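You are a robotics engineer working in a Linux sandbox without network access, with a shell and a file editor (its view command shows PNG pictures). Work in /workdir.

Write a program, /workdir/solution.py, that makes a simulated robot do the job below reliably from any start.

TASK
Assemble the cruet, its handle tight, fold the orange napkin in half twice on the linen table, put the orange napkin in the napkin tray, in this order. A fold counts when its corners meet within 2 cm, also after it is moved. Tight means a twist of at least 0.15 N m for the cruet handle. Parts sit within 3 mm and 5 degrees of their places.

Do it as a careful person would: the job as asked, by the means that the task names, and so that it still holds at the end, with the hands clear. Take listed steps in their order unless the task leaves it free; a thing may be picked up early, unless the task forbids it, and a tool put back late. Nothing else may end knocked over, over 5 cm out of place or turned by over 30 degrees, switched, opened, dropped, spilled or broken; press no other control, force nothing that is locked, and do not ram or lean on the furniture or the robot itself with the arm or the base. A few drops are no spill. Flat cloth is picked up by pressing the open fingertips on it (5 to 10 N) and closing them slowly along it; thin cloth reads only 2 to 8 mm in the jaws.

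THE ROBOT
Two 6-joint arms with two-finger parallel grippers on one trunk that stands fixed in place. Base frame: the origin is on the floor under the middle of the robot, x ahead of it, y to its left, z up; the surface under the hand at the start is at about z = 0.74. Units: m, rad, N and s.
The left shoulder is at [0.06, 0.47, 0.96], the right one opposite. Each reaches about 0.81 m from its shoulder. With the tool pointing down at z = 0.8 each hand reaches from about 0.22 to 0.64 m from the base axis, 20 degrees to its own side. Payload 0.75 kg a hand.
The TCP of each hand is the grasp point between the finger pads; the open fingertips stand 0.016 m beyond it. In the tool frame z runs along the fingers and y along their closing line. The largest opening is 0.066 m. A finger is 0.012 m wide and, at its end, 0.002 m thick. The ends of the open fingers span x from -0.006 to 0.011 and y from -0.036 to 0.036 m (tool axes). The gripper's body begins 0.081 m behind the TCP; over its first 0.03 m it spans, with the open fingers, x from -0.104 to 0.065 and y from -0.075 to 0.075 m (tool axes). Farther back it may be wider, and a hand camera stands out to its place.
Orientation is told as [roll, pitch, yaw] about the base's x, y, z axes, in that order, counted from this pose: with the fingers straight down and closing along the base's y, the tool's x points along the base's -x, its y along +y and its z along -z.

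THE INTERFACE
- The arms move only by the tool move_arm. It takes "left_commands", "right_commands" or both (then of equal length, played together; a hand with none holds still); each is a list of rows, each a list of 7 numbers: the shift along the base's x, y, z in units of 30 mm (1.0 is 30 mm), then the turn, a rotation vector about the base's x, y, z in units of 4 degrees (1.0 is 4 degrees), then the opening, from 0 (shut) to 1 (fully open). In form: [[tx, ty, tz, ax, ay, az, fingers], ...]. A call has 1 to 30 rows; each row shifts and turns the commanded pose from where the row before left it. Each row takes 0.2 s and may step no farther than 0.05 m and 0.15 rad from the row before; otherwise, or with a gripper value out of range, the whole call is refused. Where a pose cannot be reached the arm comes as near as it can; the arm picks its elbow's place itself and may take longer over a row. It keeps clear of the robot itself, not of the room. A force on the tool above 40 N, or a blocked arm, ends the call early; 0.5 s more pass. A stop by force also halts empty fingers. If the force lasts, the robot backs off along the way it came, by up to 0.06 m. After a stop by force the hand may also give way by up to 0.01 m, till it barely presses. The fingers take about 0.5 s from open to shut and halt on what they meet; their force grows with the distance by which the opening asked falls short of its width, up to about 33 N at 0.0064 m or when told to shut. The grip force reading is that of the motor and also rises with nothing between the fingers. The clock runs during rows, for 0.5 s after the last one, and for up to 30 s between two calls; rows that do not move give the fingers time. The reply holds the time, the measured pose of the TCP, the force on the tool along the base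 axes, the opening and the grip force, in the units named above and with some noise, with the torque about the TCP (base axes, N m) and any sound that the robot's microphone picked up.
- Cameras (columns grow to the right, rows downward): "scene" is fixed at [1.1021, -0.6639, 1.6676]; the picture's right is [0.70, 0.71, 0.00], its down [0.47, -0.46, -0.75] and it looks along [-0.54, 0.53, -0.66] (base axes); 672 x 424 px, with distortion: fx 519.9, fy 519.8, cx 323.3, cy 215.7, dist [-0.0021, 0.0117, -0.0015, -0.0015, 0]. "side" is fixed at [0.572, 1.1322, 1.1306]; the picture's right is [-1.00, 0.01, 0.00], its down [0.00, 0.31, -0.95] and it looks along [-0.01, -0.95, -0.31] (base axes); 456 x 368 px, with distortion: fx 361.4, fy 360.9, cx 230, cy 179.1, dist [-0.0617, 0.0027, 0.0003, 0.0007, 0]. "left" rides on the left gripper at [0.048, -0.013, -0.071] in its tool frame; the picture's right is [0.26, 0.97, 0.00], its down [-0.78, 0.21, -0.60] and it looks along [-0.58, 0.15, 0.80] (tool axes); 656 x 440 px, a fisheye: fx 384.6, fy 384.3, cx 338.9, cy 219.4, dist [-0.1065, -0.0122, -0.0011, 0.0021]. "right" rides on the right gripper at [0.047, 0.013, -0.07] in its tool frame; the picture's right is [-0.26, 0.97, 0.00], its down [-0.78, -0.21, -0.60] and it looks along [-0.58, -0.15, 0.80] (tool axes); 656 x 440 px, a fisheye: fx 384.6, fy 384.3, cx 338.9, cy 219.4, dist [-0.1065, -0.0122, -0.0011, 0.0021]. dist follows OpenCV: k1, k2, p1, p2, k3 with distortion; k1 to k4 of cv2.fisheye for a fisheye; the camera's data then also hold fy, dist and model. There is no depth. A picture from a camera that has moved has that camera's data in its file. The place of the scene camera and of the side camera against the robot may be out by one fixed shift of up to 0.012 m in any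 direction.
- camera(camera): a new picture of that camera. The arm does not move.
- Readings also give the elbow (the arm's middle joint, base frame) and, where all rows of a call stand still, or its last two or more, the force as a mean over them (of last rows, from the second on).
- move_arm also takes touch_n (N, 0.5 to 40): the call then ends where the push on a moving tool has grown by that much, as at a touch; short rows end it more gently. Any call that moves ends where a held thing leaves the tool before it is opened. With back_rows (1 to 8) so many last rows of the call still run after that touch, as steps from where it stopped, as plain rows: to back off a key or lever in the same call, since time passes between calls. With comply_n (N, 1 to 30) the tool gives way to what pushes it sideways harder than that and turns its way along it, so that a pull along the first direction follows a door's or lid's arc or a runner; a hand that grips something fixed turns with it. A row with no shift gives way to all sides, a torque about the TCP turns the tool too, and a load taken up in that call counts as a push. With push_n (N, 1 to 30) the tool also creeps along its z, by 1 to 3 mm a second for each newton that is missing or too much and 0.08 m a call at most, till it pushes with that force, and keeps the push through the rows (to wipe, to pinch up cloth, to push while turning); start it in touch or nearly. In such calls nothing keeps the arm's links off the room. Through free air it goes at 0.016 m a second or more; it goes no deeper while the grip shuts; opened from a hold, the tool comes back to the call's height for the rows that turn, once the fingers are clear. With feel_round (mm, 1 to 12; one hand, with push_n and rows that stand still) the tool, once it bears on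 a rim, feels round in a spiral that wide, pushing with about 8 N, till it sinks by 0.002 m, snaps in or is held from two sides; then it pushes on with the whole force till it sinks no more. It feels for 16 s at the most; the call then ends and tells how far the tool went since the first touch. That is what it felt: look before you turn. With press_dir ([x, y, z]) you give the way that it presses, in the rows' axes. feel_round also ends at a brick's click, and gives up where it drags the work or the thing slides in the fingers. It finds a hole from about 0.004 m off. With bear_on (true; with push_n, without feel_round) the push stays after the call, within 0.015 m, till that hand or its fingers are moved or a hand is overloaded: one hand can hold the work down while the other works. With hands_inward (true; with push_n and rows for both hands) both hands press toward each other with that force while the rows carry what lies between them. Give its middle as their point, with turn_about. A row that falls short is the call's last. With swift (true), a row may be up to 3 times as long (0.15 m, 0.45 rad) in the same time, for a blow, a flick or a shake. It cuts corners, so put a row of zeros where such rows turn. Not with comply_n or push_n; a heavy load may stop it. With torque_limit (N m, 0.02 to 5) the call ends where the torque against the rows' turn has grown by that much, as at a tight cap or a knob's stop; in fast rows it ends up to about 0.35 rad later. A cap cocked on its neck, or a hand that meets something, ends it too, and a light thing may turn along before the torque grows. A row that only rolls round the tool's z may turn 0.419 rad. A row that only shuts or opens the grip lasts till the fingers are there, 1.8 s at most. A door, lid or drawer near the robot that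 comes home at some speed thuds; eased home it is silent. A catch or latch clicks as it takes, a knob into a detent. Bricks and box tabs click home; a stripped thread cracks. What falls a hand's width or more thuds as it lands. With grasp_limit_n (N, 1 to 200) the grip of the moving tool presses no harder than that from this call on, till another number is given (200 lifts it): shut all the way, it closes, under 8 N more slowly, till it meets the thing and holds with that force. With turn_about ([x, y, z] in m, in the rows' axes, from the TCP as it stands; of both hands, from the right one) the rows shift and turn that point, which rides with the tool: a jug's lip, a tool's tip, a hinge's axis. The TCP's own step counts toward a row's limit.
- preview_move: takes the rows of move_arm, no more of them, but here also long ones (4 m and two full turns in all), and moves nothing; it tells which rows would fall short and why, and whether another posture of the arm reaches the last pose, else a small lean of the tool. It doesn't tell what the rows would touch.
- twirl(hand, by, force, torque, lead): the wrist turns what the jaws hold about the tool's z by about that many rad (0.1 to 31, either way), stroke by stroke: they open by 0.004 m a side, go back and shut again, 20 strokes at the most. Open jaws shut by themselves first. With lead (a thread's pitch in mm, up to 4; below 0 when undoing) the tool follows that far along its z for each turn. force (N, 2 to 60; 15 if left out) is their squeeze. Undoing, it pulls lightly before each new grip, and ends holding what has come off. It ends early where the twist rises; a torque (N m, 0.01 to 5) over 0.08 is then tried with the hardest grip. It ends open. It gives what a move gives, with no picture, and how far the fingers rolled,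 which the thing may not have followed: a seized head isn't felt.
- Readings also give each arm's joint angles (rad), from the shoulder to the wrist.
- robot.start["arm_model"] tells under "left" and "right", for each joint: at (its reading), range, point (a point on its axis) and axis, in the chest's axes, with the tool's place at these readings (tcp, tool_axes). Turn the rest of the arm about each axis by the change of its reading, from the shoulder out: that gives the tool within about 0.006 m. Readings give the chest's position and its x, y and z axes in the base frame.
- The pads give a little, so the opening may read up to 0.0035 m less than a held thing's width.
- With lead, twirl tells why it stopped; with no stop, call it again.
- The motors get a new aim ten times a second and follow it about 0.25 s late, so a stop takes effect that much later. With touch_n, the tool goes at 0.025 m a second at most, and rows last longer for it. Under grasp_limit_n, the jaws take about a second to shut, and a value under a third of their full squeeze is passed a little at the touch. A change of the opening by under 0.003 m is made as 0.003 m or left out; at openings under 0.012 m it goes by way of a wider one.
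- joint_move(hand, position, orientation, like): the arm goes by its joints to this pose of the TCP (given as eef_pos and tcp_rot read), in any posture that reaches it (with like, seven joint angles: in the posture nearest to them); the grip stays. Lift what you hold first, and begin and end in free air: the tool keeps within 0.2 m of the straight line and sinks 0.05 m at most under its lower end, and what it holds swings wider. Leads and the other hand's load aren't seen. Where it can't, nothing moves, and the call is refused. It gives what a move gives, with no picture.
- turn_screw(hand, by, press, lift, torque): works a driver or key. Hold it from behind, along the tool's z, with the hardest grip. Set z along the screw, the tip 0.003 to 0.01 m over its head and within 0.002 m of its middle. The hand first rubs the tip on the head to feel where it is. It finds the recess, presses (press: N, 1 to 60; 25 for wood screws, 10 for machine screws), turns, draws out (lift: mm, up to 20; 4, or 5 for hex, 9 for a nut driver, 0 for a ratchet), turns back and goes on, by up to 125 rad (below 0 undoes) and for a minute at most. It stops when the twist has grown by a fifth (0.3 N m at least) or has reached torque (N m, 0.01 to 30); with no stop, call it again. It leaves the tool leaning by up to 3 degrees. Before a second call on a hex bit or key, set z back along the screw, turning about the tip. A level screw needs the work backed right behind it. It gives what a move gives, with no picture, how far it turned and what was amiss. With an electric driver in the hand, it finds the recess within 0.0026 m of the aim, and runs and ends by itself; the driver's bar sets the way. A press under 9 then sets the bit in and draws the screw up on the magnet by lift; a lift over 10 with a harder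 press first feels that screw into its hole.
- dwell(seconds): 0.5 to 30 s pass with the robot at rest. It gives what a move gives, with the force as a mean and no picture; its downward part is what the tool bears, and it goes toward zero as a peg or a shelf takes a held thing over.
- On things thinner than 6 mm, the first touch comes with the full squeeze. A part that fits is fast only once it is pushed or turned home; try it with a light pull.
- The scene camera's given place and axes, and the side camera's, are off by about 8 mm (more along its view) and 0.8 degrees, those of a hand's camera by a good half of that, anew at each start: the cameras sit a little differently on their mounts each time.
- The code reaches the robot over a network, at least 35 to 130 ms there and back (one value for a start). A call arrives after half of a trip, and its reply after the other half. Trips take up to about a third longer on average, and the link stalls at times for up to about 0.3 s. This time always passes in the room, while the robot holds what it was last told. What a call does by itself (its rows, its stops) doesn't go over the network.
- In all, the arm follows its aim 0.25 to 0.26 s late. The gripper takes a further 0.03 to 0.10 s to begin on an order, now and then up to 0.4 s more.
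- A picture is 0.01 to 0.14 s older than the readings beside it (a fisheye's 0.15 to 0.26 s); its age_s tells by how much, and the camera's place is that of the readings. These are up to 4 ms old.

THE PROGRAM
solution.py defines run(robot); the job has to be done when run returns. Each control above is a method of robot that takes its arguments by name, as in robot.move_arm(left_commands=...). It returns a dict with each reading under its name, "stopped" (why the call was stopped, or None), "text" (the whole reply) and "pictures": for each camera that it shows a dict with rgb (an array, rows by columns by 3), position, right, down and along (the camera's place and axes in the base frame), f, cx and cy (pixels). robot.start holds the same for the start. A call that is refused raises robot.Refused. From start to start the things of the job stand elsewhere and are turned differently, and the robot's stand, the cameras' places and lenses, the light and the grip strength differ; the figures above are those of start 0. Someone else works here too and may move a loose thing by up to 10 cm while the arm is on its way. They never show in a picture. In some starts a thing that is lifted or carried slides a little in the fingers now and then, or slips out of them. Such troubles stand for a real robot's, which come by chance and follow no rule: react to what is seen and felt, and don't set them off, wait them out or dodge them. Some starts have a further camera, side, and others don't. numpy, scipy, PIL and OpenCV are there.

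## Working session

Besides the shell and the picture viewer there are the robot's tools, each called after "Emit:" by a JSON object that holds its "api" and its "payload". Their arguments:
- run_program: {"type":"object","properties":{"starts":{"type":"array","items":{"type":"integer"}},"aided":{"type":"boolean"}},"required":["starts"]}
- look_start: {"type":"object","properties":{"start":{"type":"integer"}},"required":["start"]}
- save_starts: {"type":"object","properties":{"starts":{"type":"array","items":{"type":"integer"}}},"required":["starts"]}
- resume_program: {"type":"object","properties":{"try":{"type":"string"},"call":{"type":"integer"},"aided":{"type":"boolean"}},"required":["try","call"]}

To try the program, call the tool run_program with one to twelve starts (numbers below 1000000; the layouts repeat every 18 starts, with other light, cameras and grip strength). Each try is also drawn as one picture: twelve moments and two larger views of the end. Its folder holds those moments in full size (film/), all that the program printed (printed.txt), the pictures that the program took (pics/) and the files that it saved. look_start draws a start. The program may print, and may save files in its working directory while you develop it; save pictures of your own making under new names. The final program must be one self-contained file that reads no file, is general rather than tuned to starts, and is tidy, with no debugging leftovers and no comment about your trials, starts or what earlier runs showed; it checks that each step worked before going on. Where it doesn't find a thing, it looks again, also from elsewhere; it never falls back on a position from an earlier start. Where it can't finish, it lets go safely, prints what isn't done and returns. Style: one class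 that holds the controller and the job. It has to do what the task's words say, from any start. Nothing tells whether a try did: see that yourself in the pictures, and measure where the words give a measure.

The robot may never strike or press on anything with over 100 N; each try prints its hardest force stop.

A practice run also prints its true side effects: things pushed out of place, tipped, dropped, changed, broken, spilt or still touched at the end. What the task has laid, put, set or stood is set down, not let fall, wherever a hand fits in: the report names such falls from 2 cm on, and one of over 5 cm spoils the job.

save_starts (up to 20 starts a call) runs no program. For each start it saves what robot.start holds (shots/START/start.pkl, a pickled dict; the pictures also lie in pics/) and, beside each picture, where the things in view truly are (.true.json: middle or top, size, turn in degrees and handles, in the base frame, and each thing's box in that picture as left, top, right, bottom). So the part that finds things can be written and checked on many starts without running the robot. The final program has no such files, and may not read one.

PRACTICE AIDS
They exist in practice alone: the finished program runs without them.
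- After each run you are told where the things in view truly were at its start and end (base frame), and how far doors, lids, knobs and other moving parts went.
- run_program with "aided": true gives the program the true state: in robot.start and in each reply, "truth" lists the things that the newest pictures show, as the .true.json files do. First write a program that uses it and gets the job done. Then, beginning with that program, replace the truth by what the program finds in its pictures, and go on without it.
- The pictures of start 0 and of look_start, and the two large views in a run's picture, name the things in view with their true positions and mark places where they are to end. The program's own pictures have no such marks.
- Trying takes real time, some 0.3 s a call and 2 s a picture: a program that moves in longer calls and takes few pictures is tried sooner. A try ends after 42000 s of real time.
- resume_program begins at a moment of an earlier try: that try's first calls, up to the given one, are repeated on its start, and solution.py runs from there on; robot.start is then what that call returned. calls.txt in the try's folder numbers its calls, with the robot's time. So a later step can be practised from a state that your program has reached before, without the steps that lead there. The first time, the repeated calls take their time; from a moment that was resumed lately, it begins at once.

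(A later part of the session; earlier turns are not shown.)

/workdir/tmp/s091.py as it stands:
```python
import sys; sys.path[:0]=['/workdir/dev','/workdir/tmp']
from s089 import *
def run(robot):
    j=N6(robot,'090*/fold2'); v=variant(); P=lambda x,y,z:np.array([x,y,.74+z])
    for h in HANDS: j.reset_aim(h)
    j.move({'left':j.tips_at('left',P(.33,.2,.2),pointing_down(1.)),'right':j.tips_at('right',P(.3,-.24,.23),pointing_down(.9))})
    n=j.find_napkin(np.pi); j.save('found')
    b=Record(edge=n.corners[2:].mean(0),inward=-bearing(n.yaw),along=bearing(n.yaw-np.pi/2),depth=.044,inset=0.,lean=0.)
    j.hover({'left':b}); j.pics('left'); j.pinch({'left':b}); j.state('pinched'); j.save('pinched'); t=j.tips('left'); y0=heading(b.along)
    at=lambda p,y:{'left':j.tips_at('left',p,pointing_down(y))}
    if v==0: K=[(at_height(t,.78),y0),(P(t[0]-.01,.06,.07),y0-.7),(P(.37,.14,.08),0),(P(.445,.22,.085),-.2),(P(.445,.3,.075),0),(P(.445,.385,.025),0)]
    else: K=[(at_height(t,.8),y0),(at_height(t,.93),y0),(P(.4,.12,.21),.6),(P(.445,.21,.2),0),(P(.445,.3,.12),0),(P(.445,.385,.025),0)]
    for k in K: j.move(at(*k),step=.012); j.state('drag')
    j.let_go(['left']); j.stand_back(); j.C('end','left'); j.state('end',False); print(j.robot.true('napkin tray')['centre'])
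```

```bash
cd /workdir; cat src/60_napkin_see.py src/70_napkin.py; cat dev/n4.py; cat dev/n6.py
```

```text
    # ---- Seeing the napkin and its tray ----

    def stand_back(self, ahead=0.3, aside=0.24):
        self.move({hand: self.tips_at(hand, np.array([ahead, aside * SIDE[hand], TABLE_Z + 0.23]),
                                      pointing_down(-0.9 * SIDE[hand])) for hand in HANDS}, step=0.04)

    def overviews(self):
        """Pictures of the table from all cameras, with the hands somewhere else each time."""
        for spot in ((0.3, 0.24), (0.26, 0.4), (0.4, 0.45)):
            self.stand_back(*spot)
            yield [self.look(camera) for camera in ("scene", *HANDS)]

    def find_napkin(self, facing=0.0):
        for views in self.overviews():
            napkin = cloth_outline(views, facing)
            if napkin:
                return napkin
        raise Unfinished("the napkin is not to be seen")

    def find_tray(self):
        """The middle of the napkin tray's rim and the way across it that leads to the left."""
        for spot, yaw in (((0.45, 0.3), 0.0), ((0.45, 0.3), -1.57), ((0.45, 0.45), 0.0), ((0.6, 0.3), 0.0)):
            self.move({"left": viewpoint(at_height(spot, TABLE_Z), 0.25, yaw, 0.13)}, step=0.04)
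            tray = square_rim([self.look("scene"), self.look("left")], at_height(spot, RIM_Z))
            if tray:
                return tray
        raise Unfinished("the napkin tray is not to be seen")

    # ---- Folding the napkin ----

    def bite_pose(self, hand, bite, height, opening=PINCH):
        """The pose with one finger over the cloth and the other, a little lower, out toward its edge."""
        spot = bite.edge + bite.inset * bite.along + (bite.depth - opening / 2) * bite.inward + height * UP
        tilt = np.interp(opening, [0, PINCH], [0.07, 0.02]) * np.cross(bite.inward, UP)
        return self.tips_at(hand, spot, turn(tilt) @ pointing_down(heading(bite.along), bite.lean))

    def press(self, hand, pose):
        """Go down from a pose until the fingertips press with about 7 N; returns the place that they are kept from."""
        self.settle(hand, pose, TIPS, 0.0015)
        level, depth = self.tips(hand)[2], 0.012
        for _ in range(4):
            self.lower(hand, depth, step=0.004)
            level -= depth
            depth = 0.0045 - (self.tips(hand)[2] - level)
            if depth < 0.0008:
                break
        return at_height(self.tips(hand), level)

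    def hover(self, bites):
        for hand in bites:
            self.arms[hand].opening = PINCH
        poses = {hand: self.bite_pose(hand, bite, 0.0) for hand, bite in bites.items()}
        self.move(*[{hand: (place + rise * UP - 0.04 * tool[:, 2], tool) for hand, (place, tool) in poses.items()}
                    for rise in (0.09, 0.015)], step=0.035)

    def pinch(self, bites):
        """Press the fingertips down and close them with the inner one at rest, so that the outer scoops the edge up."""
        self.move({hand: self.bite_pose(hand, bite, 0.014) for hand, bite in bites.items()}, step=0.015)
        paths, openings = {}, np.linspace(PINCH, 0, 9)
        for hand, bite in bites.items():
            place, tool = self.bite_pose(hand, bite, 0.009)
            give = 0.003 * (bite.inward - bearing(heading(place - self.arms[hand].true.points[0])))
            shift = self.press(hand, (place, tool)) - place - tool @ TIPS + give
            paths[hand] = [(place + shift, tool)
                           for place, tool in (self.bite_pose(hand, bite, 0.009, opening) for opening in openings)]
        self.follow(paths, rest=5, openings=openings)

    def holds_cloth(self, hands):
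        return all(0.0012 < self.width(hand) < 0.012 for hand in hands)

    def let_go(self, hands):
        """Open the fingers and draw them up out of the cloth."""
        self.set_opening(hands, 0.06)
        self.move({hand: (self.pose(hand)[0] + 0.07 * UP, self.pose(hand)[1]) for hand in hands}, step=0.02)

    def draw_ahead(self, napkin, distance):
        """Slide the open napkin away from the robot under the fingertips."""
        tool, paths = pointing_down(0.0), {}
        spots = {hand: napkin.corners.mean(0) + [0.02, 0.12 * SIDE[hand], 0] for hand in HANDS}
        self.set_opening(HANDS, 0.015, rows=1)
        self.move(*[{hand: self.tips_at(hand, spots[hand] + rise * UP, tool) for hand in HANDS} for rise in (0.1, 0.02)])
        for hand in HANDS:
            start = self.press(hand, self.tips_at(hand, spots[hand] + 0.009 * UP, tool))
            paths[hand] = [self.tips_at(hand, start + [x, 0, 0], tool) for x in np.arange(0, distance + 0.008, 0.008)]
        self.follow(paths)
        self.move({hand: self.tips_at(hand, self.tips(hand) + 0.08 * UP, tool) for hand in HANDS})

    def hem_poses(self, hem, ahead, height):
        """Poses that hold a hem with the fingertips ahead of the line from hem.corner to the left."""
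        way, left = bearing(hem.yaw), bearing(hem.yaw + np.pi / 2)
        return {hand: self.tips_at(hand, at_height(hem.corner + ahead * way + aside * left, TABLE_Z + height),
                                   pointing_down(heading(-SIDE[hand] * left), hem.lean), left)
                for hand, aside in zip(HANDS, (hem.length - hem.inset + 0.003, hem.inset - 0.003))}

    def take_hem(self, napkin, fold):
        """Take up the napkin's near hem by both corners, with all its layers; returns the hem, or None."""
        way, left = bearing(napkin.yaw), bearing(napkin.yaw + np.pi / 2)
        bites = {hand: Record(edge=corner, inward=way, along=-SIDE[hand] * left, **vars(fold))
                 for hand, corner in zip(HANDS, napkin.corners)}
        self.hover(bites)
        for hand, bite in bites.items():
            bite.edge = cloth_corner(self.look(hand), bite.edge, [way, bite.along], 0.04)
            if bite.edge is None:
                return None
        self.pinch(bites)
        span = bites["left"].edge - bites["right"].edge
        hem = Record(corner=bites["right"].edge, yaw=heading(span) - np.pi / 2, length=norm(span), **vars(fold))
        self.move(self.hem_poses(hem, hem.depth, 0.05), step=0.012)
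        if self.holds_cloth(HANDS) and all(self.is_bare(hand, bite) for hand, bite in bites.items()):
            return hem
        self.move(self.hem_poses(hem, hem.depth, RELEASE), step=0.012)
        self.let_go(HANDS)
        return None

    def is_bare(self, hand, bite):
        """Whether no layer has stayed on the table under a lifted corner."""
        patch = level_grid(bite.edge + 0.016 * bite.along + (bite.depth - 0.012) * bite.inward, 0.007, 0.001)
        return cloth_votes(self.look(hand), patch).mean() < 0.3

    def aim_hem(self, hem, radius):
        """Let the hem's line be that of the opposite hem, as the hands see it lying on the table."""
        way, left = bearing(hem.yaw), bearing(hem.yaw + np.pi / 2)
        views, seen = [self.look(hand) for hand in HANDS], {}
        for hand, expected in zip(HANDS, (hem.corner + hem.length * left, hem.corner)):
            corners = [cloth_corner(view, expected, [way, -SIDE[hand] * left], radius) for view in views]
            if any(corner is not None for corner in corners):
                seen[hand] = np.mean([corner for corner in corners if corner is not None], 0)
        if len(seen) == 2:
            hem.yaw = heading(seen["left"] - seen["right"]) - np.pi / 2
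        if seen:
            hem.corner = seen["right"] if "right" in seen else seen["left"] - hem.length * left

    def lay_folded(self, hem):
        """Hang the cloth from its hem, lay its lower half down and bring the upper half back over it."""
        lifting = [self.hem_poses(hem, hem.depth + 0.02, height) for height in (0.15, LAYING[0][1])]
        hem.yaw, hem.corner = FOLD_YAW, at_height(hem.middle, CLOTH_Z) - hem.length / 2 * bearing(FOLD_YAW + np.pi / 2)
        self.move(*lifting, self.hem_poses(hem, *LAYING[0]), step=0.02, rest=10)
        self.move(*[self.hem_poses(hem, *point) for point in LAYING[1:]], step=0.012)
        self.aim_hem(hem, 0.06)
        self.move(self.hem_poses(hem, hem.spring + 0.035, 0.09), self.hem_poses(hem, hem.spring + 0.015, 0.06), step=0.015)
        self.aim_hem(hem, 0.04)
        self.move(self.hem_poses(hem, hem.spring, RELEASE), step=0.012)
        self.let_go(HANDS)
        self.smooth(hem)

    def smooth(self, hem):
        """Skim the fingertips over the cloth toward its hem, so that the pinched corners lie out flat."""
        self.set_opening(HANDS, 0.0)
        self.move(self.hem_poses(hem, 0.11, 0.04), self.hem_poses(hem, 0.1, hem.skim), self.hem_poses(hem, -0.02, hem.skim),
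                  self.hem_poses(hem, -0.02, 0.08), step=0.01)

    def fold_napkin(self):
        napkin = self.find_napkin()
        if napkin.corners[:, 0].min() < 0.245:
            self.draw_ahead(napkin, 0.27 - napkin.corners[:, 0].min())
        for fold in FOLDS:
            for _ in range(4):
                hem = self.take_hem(self.find_napkin(fold.facing), fold)
                if hem:
                    self.lay_folded(hem)
                    break
            else:
                raise Unfinished("the napkin's corners could not be taken up")

    # ---- Putting the napkin away ----

    def drag_to_tray(self, napkin, tray):
        """Scoop up the middle of the last fold and draw the napkin by it over the tray's rim."""
        bite = Record(edge=napkin.corners[2:].mean(0), inward=-bearing(napkin.yaw), along=bearing(napkin.yaw - np.pi / 2),
                      depth=0.047, inset=0.0, lean=0.0)
        self.hover({"left": bite})
        self.pinch({"left": bite})
        self.move({"left": self.bite_pose("left", bite, 0.02, 0.0)}, step=0.012)
        if self.holds_cloth(["left"]):
            tool = pointing_down(tray.yaw - np.pi / 2)
            self.move(*[{"left": self.tips_at("left", at_height(tray.middle + ahead * bearing(tray.yaw), TABLE_Z + height), tool)}
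                        for ahead, height in DRAGGING], step=0.012)
        self.let_go(["left"])

    def put_napkin_away(self):
        tray = self.find_tray()
        self.drag_to_tray(self.find_napkin(FOLD_YAW), tray)
"""tracing on top of the napkin pipeline"""
from tr import *
import os
del Exp.tips
def variant():
    n=int(open('/workdir/tmp/variant').read()); open('/workdir/tmp/variant','w').write(str(n+1)); return n
def i(v): return str(np.round(np.array(v)*1e3).astype(int).tolist()).replace(', ',',')
class N4(Trace):
    stage=0; limit=.035; busy=('orange napkin',)
    def __init__(j,robot,state=None):
        super().__init__(robot,state)
        for h in HANDS: j.arms[h].ranges=np.array([[-3.054,3.054],[-1.815,1.2217],[.035,3.107],[-3.054,3.054],[-1.83,2.199],[-3.054,3.054]])
    def watch(j):
        j.busy=tuple(set(j.busy)|{'orange napkin'}); super().watch()
    def T(j,new=True):
        if new: j.robot.camera(camera='scene')
        t=j.robot.true('orange napkin')
        return (np.array(t['own_corners'])-UP*.74,t['top_z']-.74) if t else (np.zeros((4,3)),0)
    def W(j): return 'w'+i([j.width(h)*10 for h in HANDS])
    def state(j,l,new=True):
        C,top=j.T(new); pairs=((0,3),(1,2)) if j.stage<2 else ((0,3),(1,2),(3,2),(0,1),(0,2),(3,1)); M=turn(UP*FOLD_YAW)
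        print(f'[{j.robot.n}] ##',l,*[f'{a}-{b}'+i((C[a]-C[b])@M) for a,b in pairs[:3]],'gaps',i([norm(C[a]-C[b]) for a,b in pairs]),'top',i(top))
        return max(norm(C[a]-C[b]) for a,b in pairs)
    def find_napkin(j,*a,**k):
        n=super().find_napkin(*a,**k); C=j.T(False)[0]
        print(f'[{j.robot.n}] found',i(n.corners[:,:2]),'size',i(n.size),'yaw',round(np.degrees(n.yaw)),'fill',round(n.area/n.size.prod(),2),'err',i([norm((C-c)[:,:2]).min() for c in n.corners])); return n
    def find_tray(j):
        t=super().find_tray(); T=j.robot.true('napkin tray'); print(f'[{j.robot.n}] tray',round(t.merit,2),i(t.middle),round(np.degrees(t.yaw)),T and (i(T['centre']),T['yaw'])); return t
    def pinch(j,bites):
        C=j.T(False)[0]
        super().pinch(bites)
        print(f'[{j.robot.n}] pinch',*[h[0]+' '.join(f'{k}'+i([(c-b.edge)@b.inward,(c-b.edge)@b.along]) for k,c in enumerate(C) if norm((c-b.edge)[:2])<.04) for h,b in bites.items()],j.W())
    def take_hem(j,*a):
        j.save(f'take{j.robot.n}'); r=super().take_hem(*a); print(f'[{j.robot.n}] take_hem',bool(r),j.W()); return r
    def aim_hem(j,hem,*a):
        old=hem.corner; super().aim_hem(hem,*a); C=j.T(False)[0]; M=turn(UP*hem.yaw)
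        print(f'[{j.robot.n}] aim moved',i((hem.corner-old)@M[:,:2]),round(np.degrees(hem.yaw),1),'L',i(hem.length),*[f'{k}'+i((C[k]-hem.corner*[1,1,0])@M) for k in range(4)],j.W())
    def lay_folded(j,*a):
        j.hem=a[0]; j.save(f'lay{j.robot.n}'); r=super().lay_folded(*a); j.stage+=1; g=j.state(f'fold{j.stage}'); j.save(f'fold{j.stage}')
        if g>j.limit: j.stand_back(); j.pics('scene'); raise Unfinished('bad fold')
        return r
    def smooth(j,hem):
        j.stage+=1; j.state('released'); j.stage-=1; j.save(f'smooth{j.robot.n}'); super().smooth(hem)
    def move(j,*a,**k):
        r=super().move(*a,**k)
        if k.get('rest')==10: j.at('hang',j.hem)
        return r
    def drag_to_tray(j,*a):
        r=super().drag_to_tray(*a); j.state('tray'); T=j.robot.true('napkin tray'); t=j.robot.true('orange napkin')
        if T and t: print('   in tray',i(np.array(t['centre'])-T['centre']),'tray',i(T['centre']),T['yaw'])
        return r
    def at(j,l,hem,new=True):
        C=j.T(new)[0]; M=turn(UP*hem.yaw)
        print(f'[{j.robot.n}]',l,*[f'{k}'+i((C[k]-hem.corner*[1,1,0])@M) for k in (0,3,1,2)],'1-2'+i((C[1]-C[2])@M),j.W()); return C
    def hang(j,hem,point=LAYING[0],yaw=FOLD_YAW):
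        lifting = [j.hem_poses(hem, hem.depth + 0.02, height) for height in (0.15, point[1])]
        hem.yaw, hem.corner = yaw, at_height(hem.middle, CLOTH_Z) - hem.length / 2 * bearing(yaw + np.pi / 2)
        j.move(*lifting, j.hem_poses(hem, *point), step=0.02, rest=10)
"""flat grips"""
from n4 import *
class N6(N4):
    def pinch(j,b): Job.pinch(j,b); print(f'[{j.robot.n}] pinch',j.W())
    def move(j,*a,**k): return Trace.move(j,*a,**k)
    def spade(j,hand,spot,yaw,opening=0.,pitch=.78,flipped=False,roll=0.):
        "lower fingertip at spot, fingers pointing along yaw"
        left=bearing(yaw+np.pi/2); tool=turn(-pitch*left)@pointing_down(yaw+SIDE[hand]*np.pi/2*(1 if flipped else -1))
        n=bearing(yaw)*np.cos(pitch)+UP*np.sin(pitch)
        R=turn(-SIDE[hand]*roll*tool[:,2]); tool=R@tool; n=R@n
        pose=(spot+(opening/2+.002)*n-tool@TIPS,tool)
        if not j.reaches(hand,pose): print('   no reach',hand,i(spot),round(yaw,2))
        return pose
    def C(j,l,*cams):
        j.pics(*cams); C,top=j.T(); print(f'[{j.robot.n}]',l,i(C),j.W(),*[h[0]+i(j.tips(h)-UP*.74) for h in HANDS]); return C+UP*.74
    def held_at(j,hand,*ks):
        C=j.T(False)[0]+UP*.74; print('   in',hand,*[f'{k}'+i((C[k]-j.tips(hand))@j.pose(hand)[1]) for k in ks])
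    def nip(j,hand,spot,yaw,w=.05):
        tool=pointing_down(yaw); j.arms[hand].opening=w
        j.move(*[{hand:j.tips_at(hand,spot+z*UP,tool)} for z in (.09,.014)])
        place,tool=j.tips_at(hand,spot+.009*UP,tool); p=j.press(hand,(place,tool))-tool@TIPS-.003*bearing(heading(place-j.arms[hand].true.points[0]))
        j.follow({hand:[(p,tool)]*7},rest=5,openings=np.linspace(w,0,7)); print(f'[{j.robot.n}] nip',j.W())
    def slide(j,spots,c0,c1,angle):
        j.set_opening(HANDS,.015,rows=1); paths={}
        def at(h,p): return j.tips_at(h,p,pointing_down(heading(p-j.arms[h].true.points[0])))
        j.move(*[{h:at(h,spots[h]+z*UP) for h in HANDS} for z in(.1,.025)])
        for h in HANDS:
            s=j.press(h,at(h,spots[h]+.01*UP))
            paths[h]=[at(h,at_height(c0+(c1-c0)*t+turn(UP*angle*t)@(s-c0),s[2])) for t in np.linspace(0,1,29)]
        j.follow(paths); j.sh('slid')
        j.move({h:at(h,j.tips(h)+.08*UP) for h in HANDS})
    def hold(j,hand,spot,yaw,pitch=0.):
        "shut fingertips at spot; leans radially as reach demands"
        tool=turn(-pitch*bearing(yaw+np.pi/2))@pointing_down(yaw-SIDE[hand]*np.pi/2); axis=bearing(heading(spot-j.arms[hand].true.points[0])-np.pi/2)
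        for lean in np.arange(0,1.1,.03):
            R=turn(lean*axis)@tool
            if j.reaches(hand,(spot-R@TIPS,R)): break
        return spot-R@TIPS,R
```

```bash
cd /workdir; cat build.sh; cat dev/tr.py; cat rep.sh; echo ------; wc -l tmp/s085.py tmp/s089.py tmp/s091.py; grep -n "^class\|^def " tmp/s085.py | tail -8
```

```text
#!/bin/bash
cd /workdir; cat src/*.py > job.py; python3 -c "import ast;ast.parse(open('job.py').read())"
python3 dev/lint.py
"""Exp with a trace of the job's steps (out.txt) and of true movements of things"""
from exp import *
import job,traceback,time
FULL=dict(column='cruet column',handle='cruet handle',mustard='mustard pot',oregano='oregano pot',pepper='pepper pot',salt='salt pot',stand='cruet stand')
def mm(v): return '('+' '.join(f'{x*1000:.1f}' for x in v)+')'
def short(x):
    if isinstance(x,(bool,np.bool_,str,int)) or x is None: return str(x)[:70]
    if isinstance(x,(float,np.floating)): return f'{x:.3f}'
    if isinstance(x,np.ndarray) and x.shape==(3,): return mm(x)
    if isinstance(x,Record) and hasattr(x,'support'): return f'fit{mm(x.place)} s{x.support:.2f} n{x.count} c{getattr(x,"colour",0):.2f}'
    return ''
class Trace(Exp):
    last={}; depth=0
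    def rel(s,n):
        a,b=s.robot.true(FULL[n]),s.robot.true(FULL['stand'])
        if not(a and b): return ''
        f=lambda t:at_height(t['centre'],t['foot_top_z'][0])
        return f"true{mm(f(a)-f(b)-turn(UP*np.radians(b['yaw']+90))@PARTS[n].seat)} tilt{a['tilt']}"
    def watch(s):
        for t in s.robot.truth or []:
            if 'centre' in t:
                c=np.array(t['centre']); o=s.last.get(t['name'])
                if o is None or norm(c-o[0])>.012 or abs(t.get('tilt',0)-o[1])>4:
                    if o is not None and (t['name'] not in s.busy or abs(t.get('tilt',0)-o[1])>4): print(f'  !! [{s.robot.n}]',t['name'],mm(o[0]),'->',mm(c),t.get('yaw'),'tilt',t.get('tilt'))
                    s.last[t['name']]=c,t.get('tilt',0)
    busy=()
    def play(s,*a,**k):
        r=super().play(*a,**k)
        extra=[x for x in s.reading['text'].split('\n') if not x.startswith(('left_','right_','chest','t:','left joints allow','right joints allow','stop'))]
        if r or extra: print(f'  ** [{s.robot.n}]',(r or '')[:110],*extra)
        s.watch(); return r
    def look(s,c):
        v=super().look(c); s.watch(); return v
    def search_part(s,*a):
        s.lastfit=super().search_part(*a); return s.lastfit
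def traced(name,extra=None,save=False):
    def f(s,*a,**k):
        n0=s.robot.n
        if save: s.save(f'{name}{n0}')
        if name=='insert': s.busy=(FULL[a[0]],)
        r=getattr(super(Trace,s),name)(*a,**k)
        if name=='sits': s.busy=()
        print(f'[{n0}-{s.robot.n}]',name,*filter(None,map(short,a)),'->',short(r),extra(s,*a) if extra else ''); return r
    setattr(Trace,name,f)
traced('pick',lambda s,n:f'w{s.width("right")} {short(s.lastfit)}'); traced('insert',lambda s,n:mm(s.held_pose()[0]-s.seat(n))); traced('put_back'); traced('wiggle'); traced('take_stock')
traced('sight_held',lambda s,v,n:f'held{mm(s.held[0])} pitch{np.degrees(s.held[1][0,2]):.1f} seen{mm(s.held_pose()[0]-s.seat(n))} {s.rel(n)}')
traced('sits',lambda s,n:f'seen{mm(s.places[n]-s.seat(n))} {s.rel(n)}')
traced('twist'); traced('tighten',lambda s:(s.look('right') and 0,s.rel('handle'),[(t['centre'],t['yaw']) for t in map(s.robot.true,('cruet handle','cruet stand')) if t]),save=True)
traced('fit_part',save=True)
#!/bin/bash
# rep.sh RUN : short report
cd /workdir; for d in runs/$1*; do echo == $d; grep -v 'SAVED\|sight_held.*True\|fit_part\|insert.*True\|pick.*True\|sits.*True\|^calib 1.0\|torque grew' $d/out.txt | grep -v "^  File\|^    \|^Traceback" | cut -c1-170 | head -${2:-14} | awk '/twist/{printf "%s ",$4; next}{print}'; done
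------
  29 tmp/s085.py
  44 tmp/s089.py
  14 tmp/s091.py
  87 total
3:def run(robot):
```

```bash
cd /workdir; cat tmp/s085.py; echo -----; cat tmp/s089.py; echo -----; cat tmp/s091.py; echo ----; cat tmp/s086.py; echo ----; cat dev/exp.py
```

```text
import sys; sys.path[:0]=['/workdir/dev']
from n6 import *
def run(robot):
    j=N6(robot,'080*/ahead'); C=j.C('start')
    yaw=heading(C[0]-C[1])-np.pi/2; way,left=bearing(yaw),bearing(yaw+np.pi/2); mid=(C[0]+C[1])/2
    j.nip('left',mid+.012*way,yaw,.044); tool=j.pose('left')[1]
    if not j.holds_cloth(['left']): return
    j.move({'left':j.tips_at('left',mid+.02*way+.05*UP,turn(-.4*way)@tool,way)},step=.015)
    W=.055; D=.25
    j.arms['right'].opening=W; at=lambda h,a,s,z,w=W:{h:j.spade(h,at_height(mid+a*way+s*left,.74+z),yaw-SIDE[h]*D,w)}
    j.move(at('right',-.02,-.1,.06),at('right',-.02,-.035,.02),at('right',-.02,-.03,.004))
    j.move(at('right',.018,-.025,.004),at('right',.012,-.06,.004),step=.01); C=j.C('half','right')
    s=(C[1]-mid)@left+.018; a=(C[1]-mid)@way+.02
    j.move(at('right',a,s,.004),step=.01); j.C('end','right')
    ws=np.linspace(W,0,6); j.follow({'right':[at('right',a,s,.004,w)['right'] for w in ws]},rest=5,openings=ws); j.T(); j.held_at('right',1); j.save('one')
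    if not j.holds_cloth(['right']): return
    t=j.tips('right'); W=.066
    j.let_go(['left']); j.arms['left'].opening=W; top=at_height(t+[.03,-.02,0],.86)
    j.move({'right':j.spade('right',top,.3,pitch=0),'left':j.spade('left',np.array([.33,.08,.82]),0,W,roll=.6)}); C=j.C('tent','left')
    yaw=heading(C[0]-C[1])-np.pi/2; way,left=bearing(yaw),bearing(yaw+np.pi/2); o=C[1]
    at=lambda a,s,z,w=W,roll=0:{'left':j.spade('left',at_height(o+a*way+s*left,.74+z),yaw-.25,w,roll=roll)}
    j.move(at(-.03,.08,.03,roll=.6),at(-.03,.055,.008,roll=.6)); j.C('before','left')
    j.move(at(.02,.055,.008,roll=.6),step=.01); j.C('in','left')
    s=(C[0]-o)@left
    j.move(at(.02,.12,.004,roll=.2),at(.02,s-.08,.004),step=.01); C=j.C('most','left')
    s=(C[0]-o)@left-.018; a=(C[0]-o)@way+.02
    j.move(at(a,s,.004),step=.01); j.C('end','left')
    ws=np.linspace(W,0,7)
    j.follow({'left':[at(a,s,.004,w)['left'] for w in ws]},rest=5,openings=ws); j.C('shut','left'); j.held_at('right',1); j.held_at('left',0); j.save('two')
-----
import sys; sys.path[:0]=['/workdir/dev']
from n6 import *
def fold1(j):
    yaw=1.05
    E={'left':np.array([.295,-.02,.74])}; E['right']=E['left']-.352*bearing(yaw+np.pi/2)
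    def at(a,z,p=0):
        way,left=bearing(yaw),bearing(yaw+np.pi/2)
        return {h:j.hold(h,at_height(E[h]+a*way-.02*SIDE[h]*left,.74+z),yaw,p) for h in HANDS}
    up=lambda x,z:{h:j.hold(h,np.array([x,-.01+.153*SIDE[h],.74+z]),0) for h in HANDS}
    j.move(up(.4,.13),up(.44,.35),at(0,.35),step=.02,rest=10)
    j.move(*[at(a,z,p) for a,z,p in((.03,.28,0),(.07,.245,0),(.175,.14,.2),(.125,.125,.6))],step=.012); C=j.C('over')
    E={'left':C[3],'right':C[2]}; yaw=heading(C[3]-C[2])-np.pi/2
    j.move(at(.075,.09,.7),at(.045,.05,.6),step=.012); C=j.C('low','left','right'); j.E=E={'left':C[3],'right':C[2]}
    yaw=heading(C[3]-C[2])-np.pi/2
    j.move(at(.032,.016,.25),step=.01)
    ws=np.linspace(0,.04,4); j.follow({h:[at(.032-w/2,.016,.25)[h] for w in ws] for h in HANDS},rest=3,openings=ws)
    j.move(at(0,.02,.1),at(0,.1),step=.01); j.stage=1; j.stand_back(); j.state('fold1'); j.save('fold1')
def take2(j):
    C=j.C('start'); yaw=heading(C[2]-C[3]); way,left=bearing(yaw),bearing(yaw+np.pi/2); P=(C[0]+C[3])/2
    b=Record(edge=P+.176*left,inward=-left,along=way,inset=.02,depth=.045,lean=0.)
    j.hover({'left':b}); j.pics('left'); j.pinch({'left':b}); tool=j.pose('left')[1]
    j.move({'left':j.tips_at('left',P+.025*way+.1*left+.065*UP,turn(-.5*way)@tool,way)},step=.015)
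    W=.06; j.arms['right'].opening=W
    at=lambda a,s,z,w=W,roll=0:{'right':j.spade('right',at_height(P+a*way+s*left,.74+z),yaw+.5,w,roll=roll)}
    j.move(at(-.02,0,.07),at(-.025,.06,.02,roll=.3),at(-.025,.07,.005,roll=.3)); C=j.C('before','right'); P=(C[0]+C[3])/2
    j.move(at(.018,.07,.005,roll=.3),at(.02,.018,.004),step=.01); j.C('end','right')
    ws=np.linspace(W,0,7); j.follow({'right':[at(.02,.018,.004,w)['right'] for w in ws]},rest=5,openings=ws); j.C('shut'); j.held_at('right',0,3); j.yaw=yaw; j.save('held2')
def pair(j,c,yaw,z,pitch,roll,w=0):
    "c: point of the open edge level with the fingertips"
    way,left=bearing(yaw),bearing(yaw+np.pi/2)
    B=turn(-pitch*left)@turn(.4*way)@pointing_down(yaw+np.pi/2); A=turn(-.55*way)@pointing_down(yaw+roll)
    n=B[:,1]*np.sign(B[:,1]@way)
    return {'right':j.tips_at('right',at_height(c+.02*left,.74+z)+n*w/2,B,left),'left':j.tips_at('left',at_height(c+.134*left,.748+z),A,left)}
def flip(j):
    t=j.tips('right')-.02*bearing(j.yaw+np.pi/2)
    j.move(pair(j,t+[-.02,0,0],j.yaw+.1,.08,.3,.6),pair(j,np.array([.235,-.07,0]),-.2,.15,-.1,1.5),step=.012); C=j.C('up','left','right')
    P=(C[1]+C[2])/2; yaw=heading(P-[.235,-.07,0]); way=bearing(yaw); print(yaw)
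    j.move(pair(j,P-.16*way,yaw,.14,-.4,1.8),pair(j,P-.08*way,yaw,.095,-.6,2.2),pair(j,P-.05*way,yaw,.055,-.6,2.4),step=.012); C=j.C('low','left','right'); j.sh('low'); print(j.angles('left'),j.angles('right')); j.yaw=yaw; j.save('low2')
    P=(C[1]+C[2])/2
    j.move(pair(j,P-.032*way,yaw,.018,-.4,2.4),step=.01); j.C('down'); j.held_at('right',0,3)
    ws=np.linspace(0,.045,4); G=[pair(j,P-.032*way,yaw,.018,-.4,2.4,w) for w in ws]
    j.set_opening(['left'],.05); j.C('A open','left')
    j.follow({'right':[g['right'] for g in G]},rest=3,openings=ws); j.C('open','right')
    j.move({h:(j.pose(h)[0]+.09*UP,j.pose(h)[1]) for h in HANDS}); j.stage=2; j.stand_back(); j.state('fold2'); j.save('fold2')
-----
import sys; sys.path[:0]=['/workdir/dev','/workdir/tmp']
from s089 import *
def run(robot):
    j=N6(robot,'090*/fold2'); v=variant(); P=lambda x,y,z:np.array([x,y,.74+z])
    for h in HANDS: j.reset_aim(h)
    j.move({'left':j.tips_at('left',P(.33,.2,.2),pointing_down(1.)),'right':j.tips_at('right',P(.3,-.24,.23),pointing_down(.9))})
    n=j.find_napkin(np.pi); j.save('found')
    b=Record(edge=n.corners[2:].mean(0),inward=-bearing(n.yaw),along=bearing(n.yaw-np.pi/2),depth=.044,inset=0.,lean=0.)
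    j.hover({'left':b}); j.pics('left'); j.pinch({'left':b}); j.state('pinched'); j.save('pinched'); t=j.tips('left'); y0=heading(b.along)
    at=lambda p,y:{'left':j.tips_at('left',p,pointing_down(y))}
    if v==0: K=[(at_height(t,.78),y0),(P(t[0]-.01,.06,.07),y0-.7),(P(.37,.14,.08),0),(P(.445,.22,.085),-.2),(P(.445,.3,.075),0),(P(.445,.385,.025),0)]
    else: K=[(at_height(t,.8),y0),(at_height(t,.93),y0),(P(.4,.12,.21),.6),(P(.445,.21,.2),0),(P(.445,.3,.12),0),(P(.445,.385,.025),0)]
    for k in K: j.move(at(*k),step=.012); j.state('drag')
    j.let_go(['left']); j.stand_back(); j.C('end','left'); j.state('end',False); print(j.robot.true('napkin tray')['centre'])
----
import sys; sys.path[:0]=['/workdir/dev']
from n6 import *
def run(robot):
    j=N6(robot,'085*/two'); D=.25
    E={h:np.array([.34,-.02+.176*SIDE[h],.74]) for h in HANDS}; yaw=0
    def at(a,z,p,w=0,back=0):
        way,left=bearing(yaw),bearing(yaw+np.pi/2)
        return {h:j.spade(h,at_height(E[h]+a*way-.0225*SIDE[h]*left-back*bearing(yaw-SIDE[h]*D),.74+z),yaw-SIDE[h]*D,w,pitch=p) for h in HANDS}
    j.move(at(.06,.13,.2),at(0,.35,0),step=.02,rest=10); j.C('hang')
    j.move(*[at(a,z,.2) for a,z in LAYING[1:]],step=.012); C=j.C('over','left')
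    E={'left':C[3],'right':C[2]}; yaw=heading(C[3]-C[2])-np.pi/2
    j.move(at(.08,.09,.5),at(.05,.05,.7),step=.012); C=j.C('low','left','right')
    E={'left':C[3],'right':C[2]}; yaw=heading(C[3]-C[2])-np.pi/2
    j.move(at(.024,.006,.78),step=.01); j.C('down'); j.held_at('right',1); j.held_at('left',0)
    ws=np.linspace(0,.02,3); j.follow({h:[at(.024,.006,.78,w)[h] for w in ws] for h in HANDS},rest=3,openings=ws)
    j.move(at(.024,.006,.78,.02,.04),at(.024,.08,.5,.02,.04),step=.008); j.C('off','left'); j.stage=1; j.state('fold1'); j.stand_back(); j.pics('scene','left','right'); j.save('fold1')
----
"""dev helpers for experiments"""
import sys; sys.path[:0]=['/workdir/dev','/workdir']
from rec import Rec
import pickle,glob
from job import *
np.set_printoptions(precision=3,suppress=True,linewidth=200)
def leaning(hand,p,closing,lean):
    """closing: yaw of closing line (0 = along y); lean about the closing line, + = fingers point along +x of that yaw"""
    return turn(UP*closing)@turn([0,-lean,0])@FINGERS_DOWN
class Exp(Job):
    def __init__(s,robot,state=None):
        sys.stdout=open('out.txt','w',buffering=1)
        if state and robot.start['t']>0:
            s.robot=Rec(robot); d=pickle.load(open(glob.glob('/workdir/runs/'+state+'.pkl')[0],'rb')); s.robot.n=d.pop('n'); vars(s).update(d)
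        else: super().__init__(Rec(robot))
    def save(s,tag):
        pickle.dump(dict({k:v for k,v in vars(s).items() if k not in('robot','sightings') and not callable(v)},n=s.robot.n,sightings=[]),open(f'{tag}.pkl','wb')); print('SAVED',tag,'call',s.robot.n)
    def calibrate_arms(s):
        r=super().calibrate_arms(); print('calib',r,*[np.degrees(a.read.rest-a.true.rest).round(1) for a in s.arms.values()],[(v.camera[0],len(n)) for v,n,_ in s.sightings]); return r
    def sh(s,l,hands=HANDS):
        r=s.reading
        print(f'[{s.robot.n}]',l,'t',r['t'],r['stopped'] or '',*[f"{h[0].upper()} {s.pose(h)[0]} F{r[h+'_wrist_force']} w{r[h+'_grip_width']} g{r[h+'_grasp_force']}" for h in hands],
              *[x for x in r['text'].split('\n') if not x.startswith(('left_','right_','chest','t:','left joints allow','right joints allow','stopped'))])
    def pics(s,*cams):
        for c in cams: s.robot.camera(camera=c)
    def nap(s,l=''):
        s.robot.camera(camera='scene'); t=s.robot.true('orange napkin')
        print('   napkin',l,(np.array(t['own_corners'])*1000-[0,0,740]).round().astype(int).tolist(),{k:v for k,v in t.items() if k not in('name','box','corners','own_corners','centre')})
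        return np.array(t['own_corners'])
    def pinch0(j,goals,w=.04,n=7):
        H=list(goals)
        def at(z): return {h:(at_height(p,TABLE_Z+z)-R[:,2]*TIP,R) for h,(p,R) in goals.items()}
        for h in H: j.arms[h].opening=w
        j.move(at(.12),at(.04)); j.move(at(.006),step=.008)
        j.stay(H,8,push_n=n); j.sh('push',H); j.pics(*H)
        rows=[[0]*6+[x/OPENING] for x in np.linspace(w,0,8)]+[[0]*7]*2
        j.reading=j.robot.move_arm(push_n=n,**{h+'_commands':rows for h in H})
        for h in H: j.arms[h].opening=0; j.arms[h].aim=j.read_pose(h)
        j.sh('shut',H); j.pics(*H)
    def tips(j,goals,step=.015):
        j.move({h:(np.array(p)+UP*TABLE_Z-R@[.0033,0,TIP],R) for h,(p,R) in goals.items()},step=step)
    def pinch1(j,goals,w=.044,n=7,shift=None,k=5):
        H=list(goals)
        for h in H: j.arms[h].opening=w
        j.tips({h:(at_height(p,.06),R) for h,(p,R) in goals.items()},.035); j.tips({h:(at_height(p,.005),R) for h,(p,R) in goals.items()},.01)
        j.stay(H,6,push_n=n); j.sh('push',H); j.pics(*H)
        rows={h+'_commands':[[*((shift or {}).get(h,np.zeros(3))/k/.03),0,0,0,x/OPENING] for x in np.linspace(w,0,k+1)[1:]]+[[0]*7]*2 for h in H}
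        j.reading=j.robot.move_arm(push_n=n,**rows)
        for h in H: j.arms[h].opening=0; j.arms[h].aim=j.read_pose(h)
        j.sh('shut',H); j.pics(*H)
    def path(j,pts,step=.015,**k):
        return j.move(*[{h:(np.array(p)+UP*TABLE_Z-R@[.0033,0,TIP],R) for h,(p,R) in g.items()} for g in pts],step=step,**k)
    def tip(j,h):
        p,R=j.pose(h); return p+R@[.0033,0,TIP]-UP*TABLE_Z
    def spin(j,c,r=.1,a0=0,a1=np.pi/2,c1=None):
        c1=c if c1 is None else c1
        def at(a,z):
            g={}
            for h in HANDS:
                p=c+(c1-c)*(a-a0)/(a1-a0)+SIDE[h]*r*bearing(a+np.pi/2); d=p-[.06,.47*SIDE[h],0]
                g[h]=(p+UP*z,pointing_down(heading(d),np.arcsin(max(.15,(norm(d)-.56)/.216))))
            return g
        for h in HANDS: j.arms[h].opening=.012
        j.path([at(a0,.06)],.03); j.path([at(a0,.006)],.01); j.stay(HANDS,6,push_n=4); j.sh('push'); z={h:j.tip(h)[2] for h in HANDS}
        for k in range(2):
            A=a0+(a1-a0)*(k+np.arange(1,7)/6)/2
            j.path([{h:(p+UP*z[h],R) for h,(p,R) in at(a,0).items()} for a in A],.008,push_n=4); j.sh('spin'); j.nap()
        j.path([at(a1,.08)],.02); j.pics('left','right'); j.nap()
```

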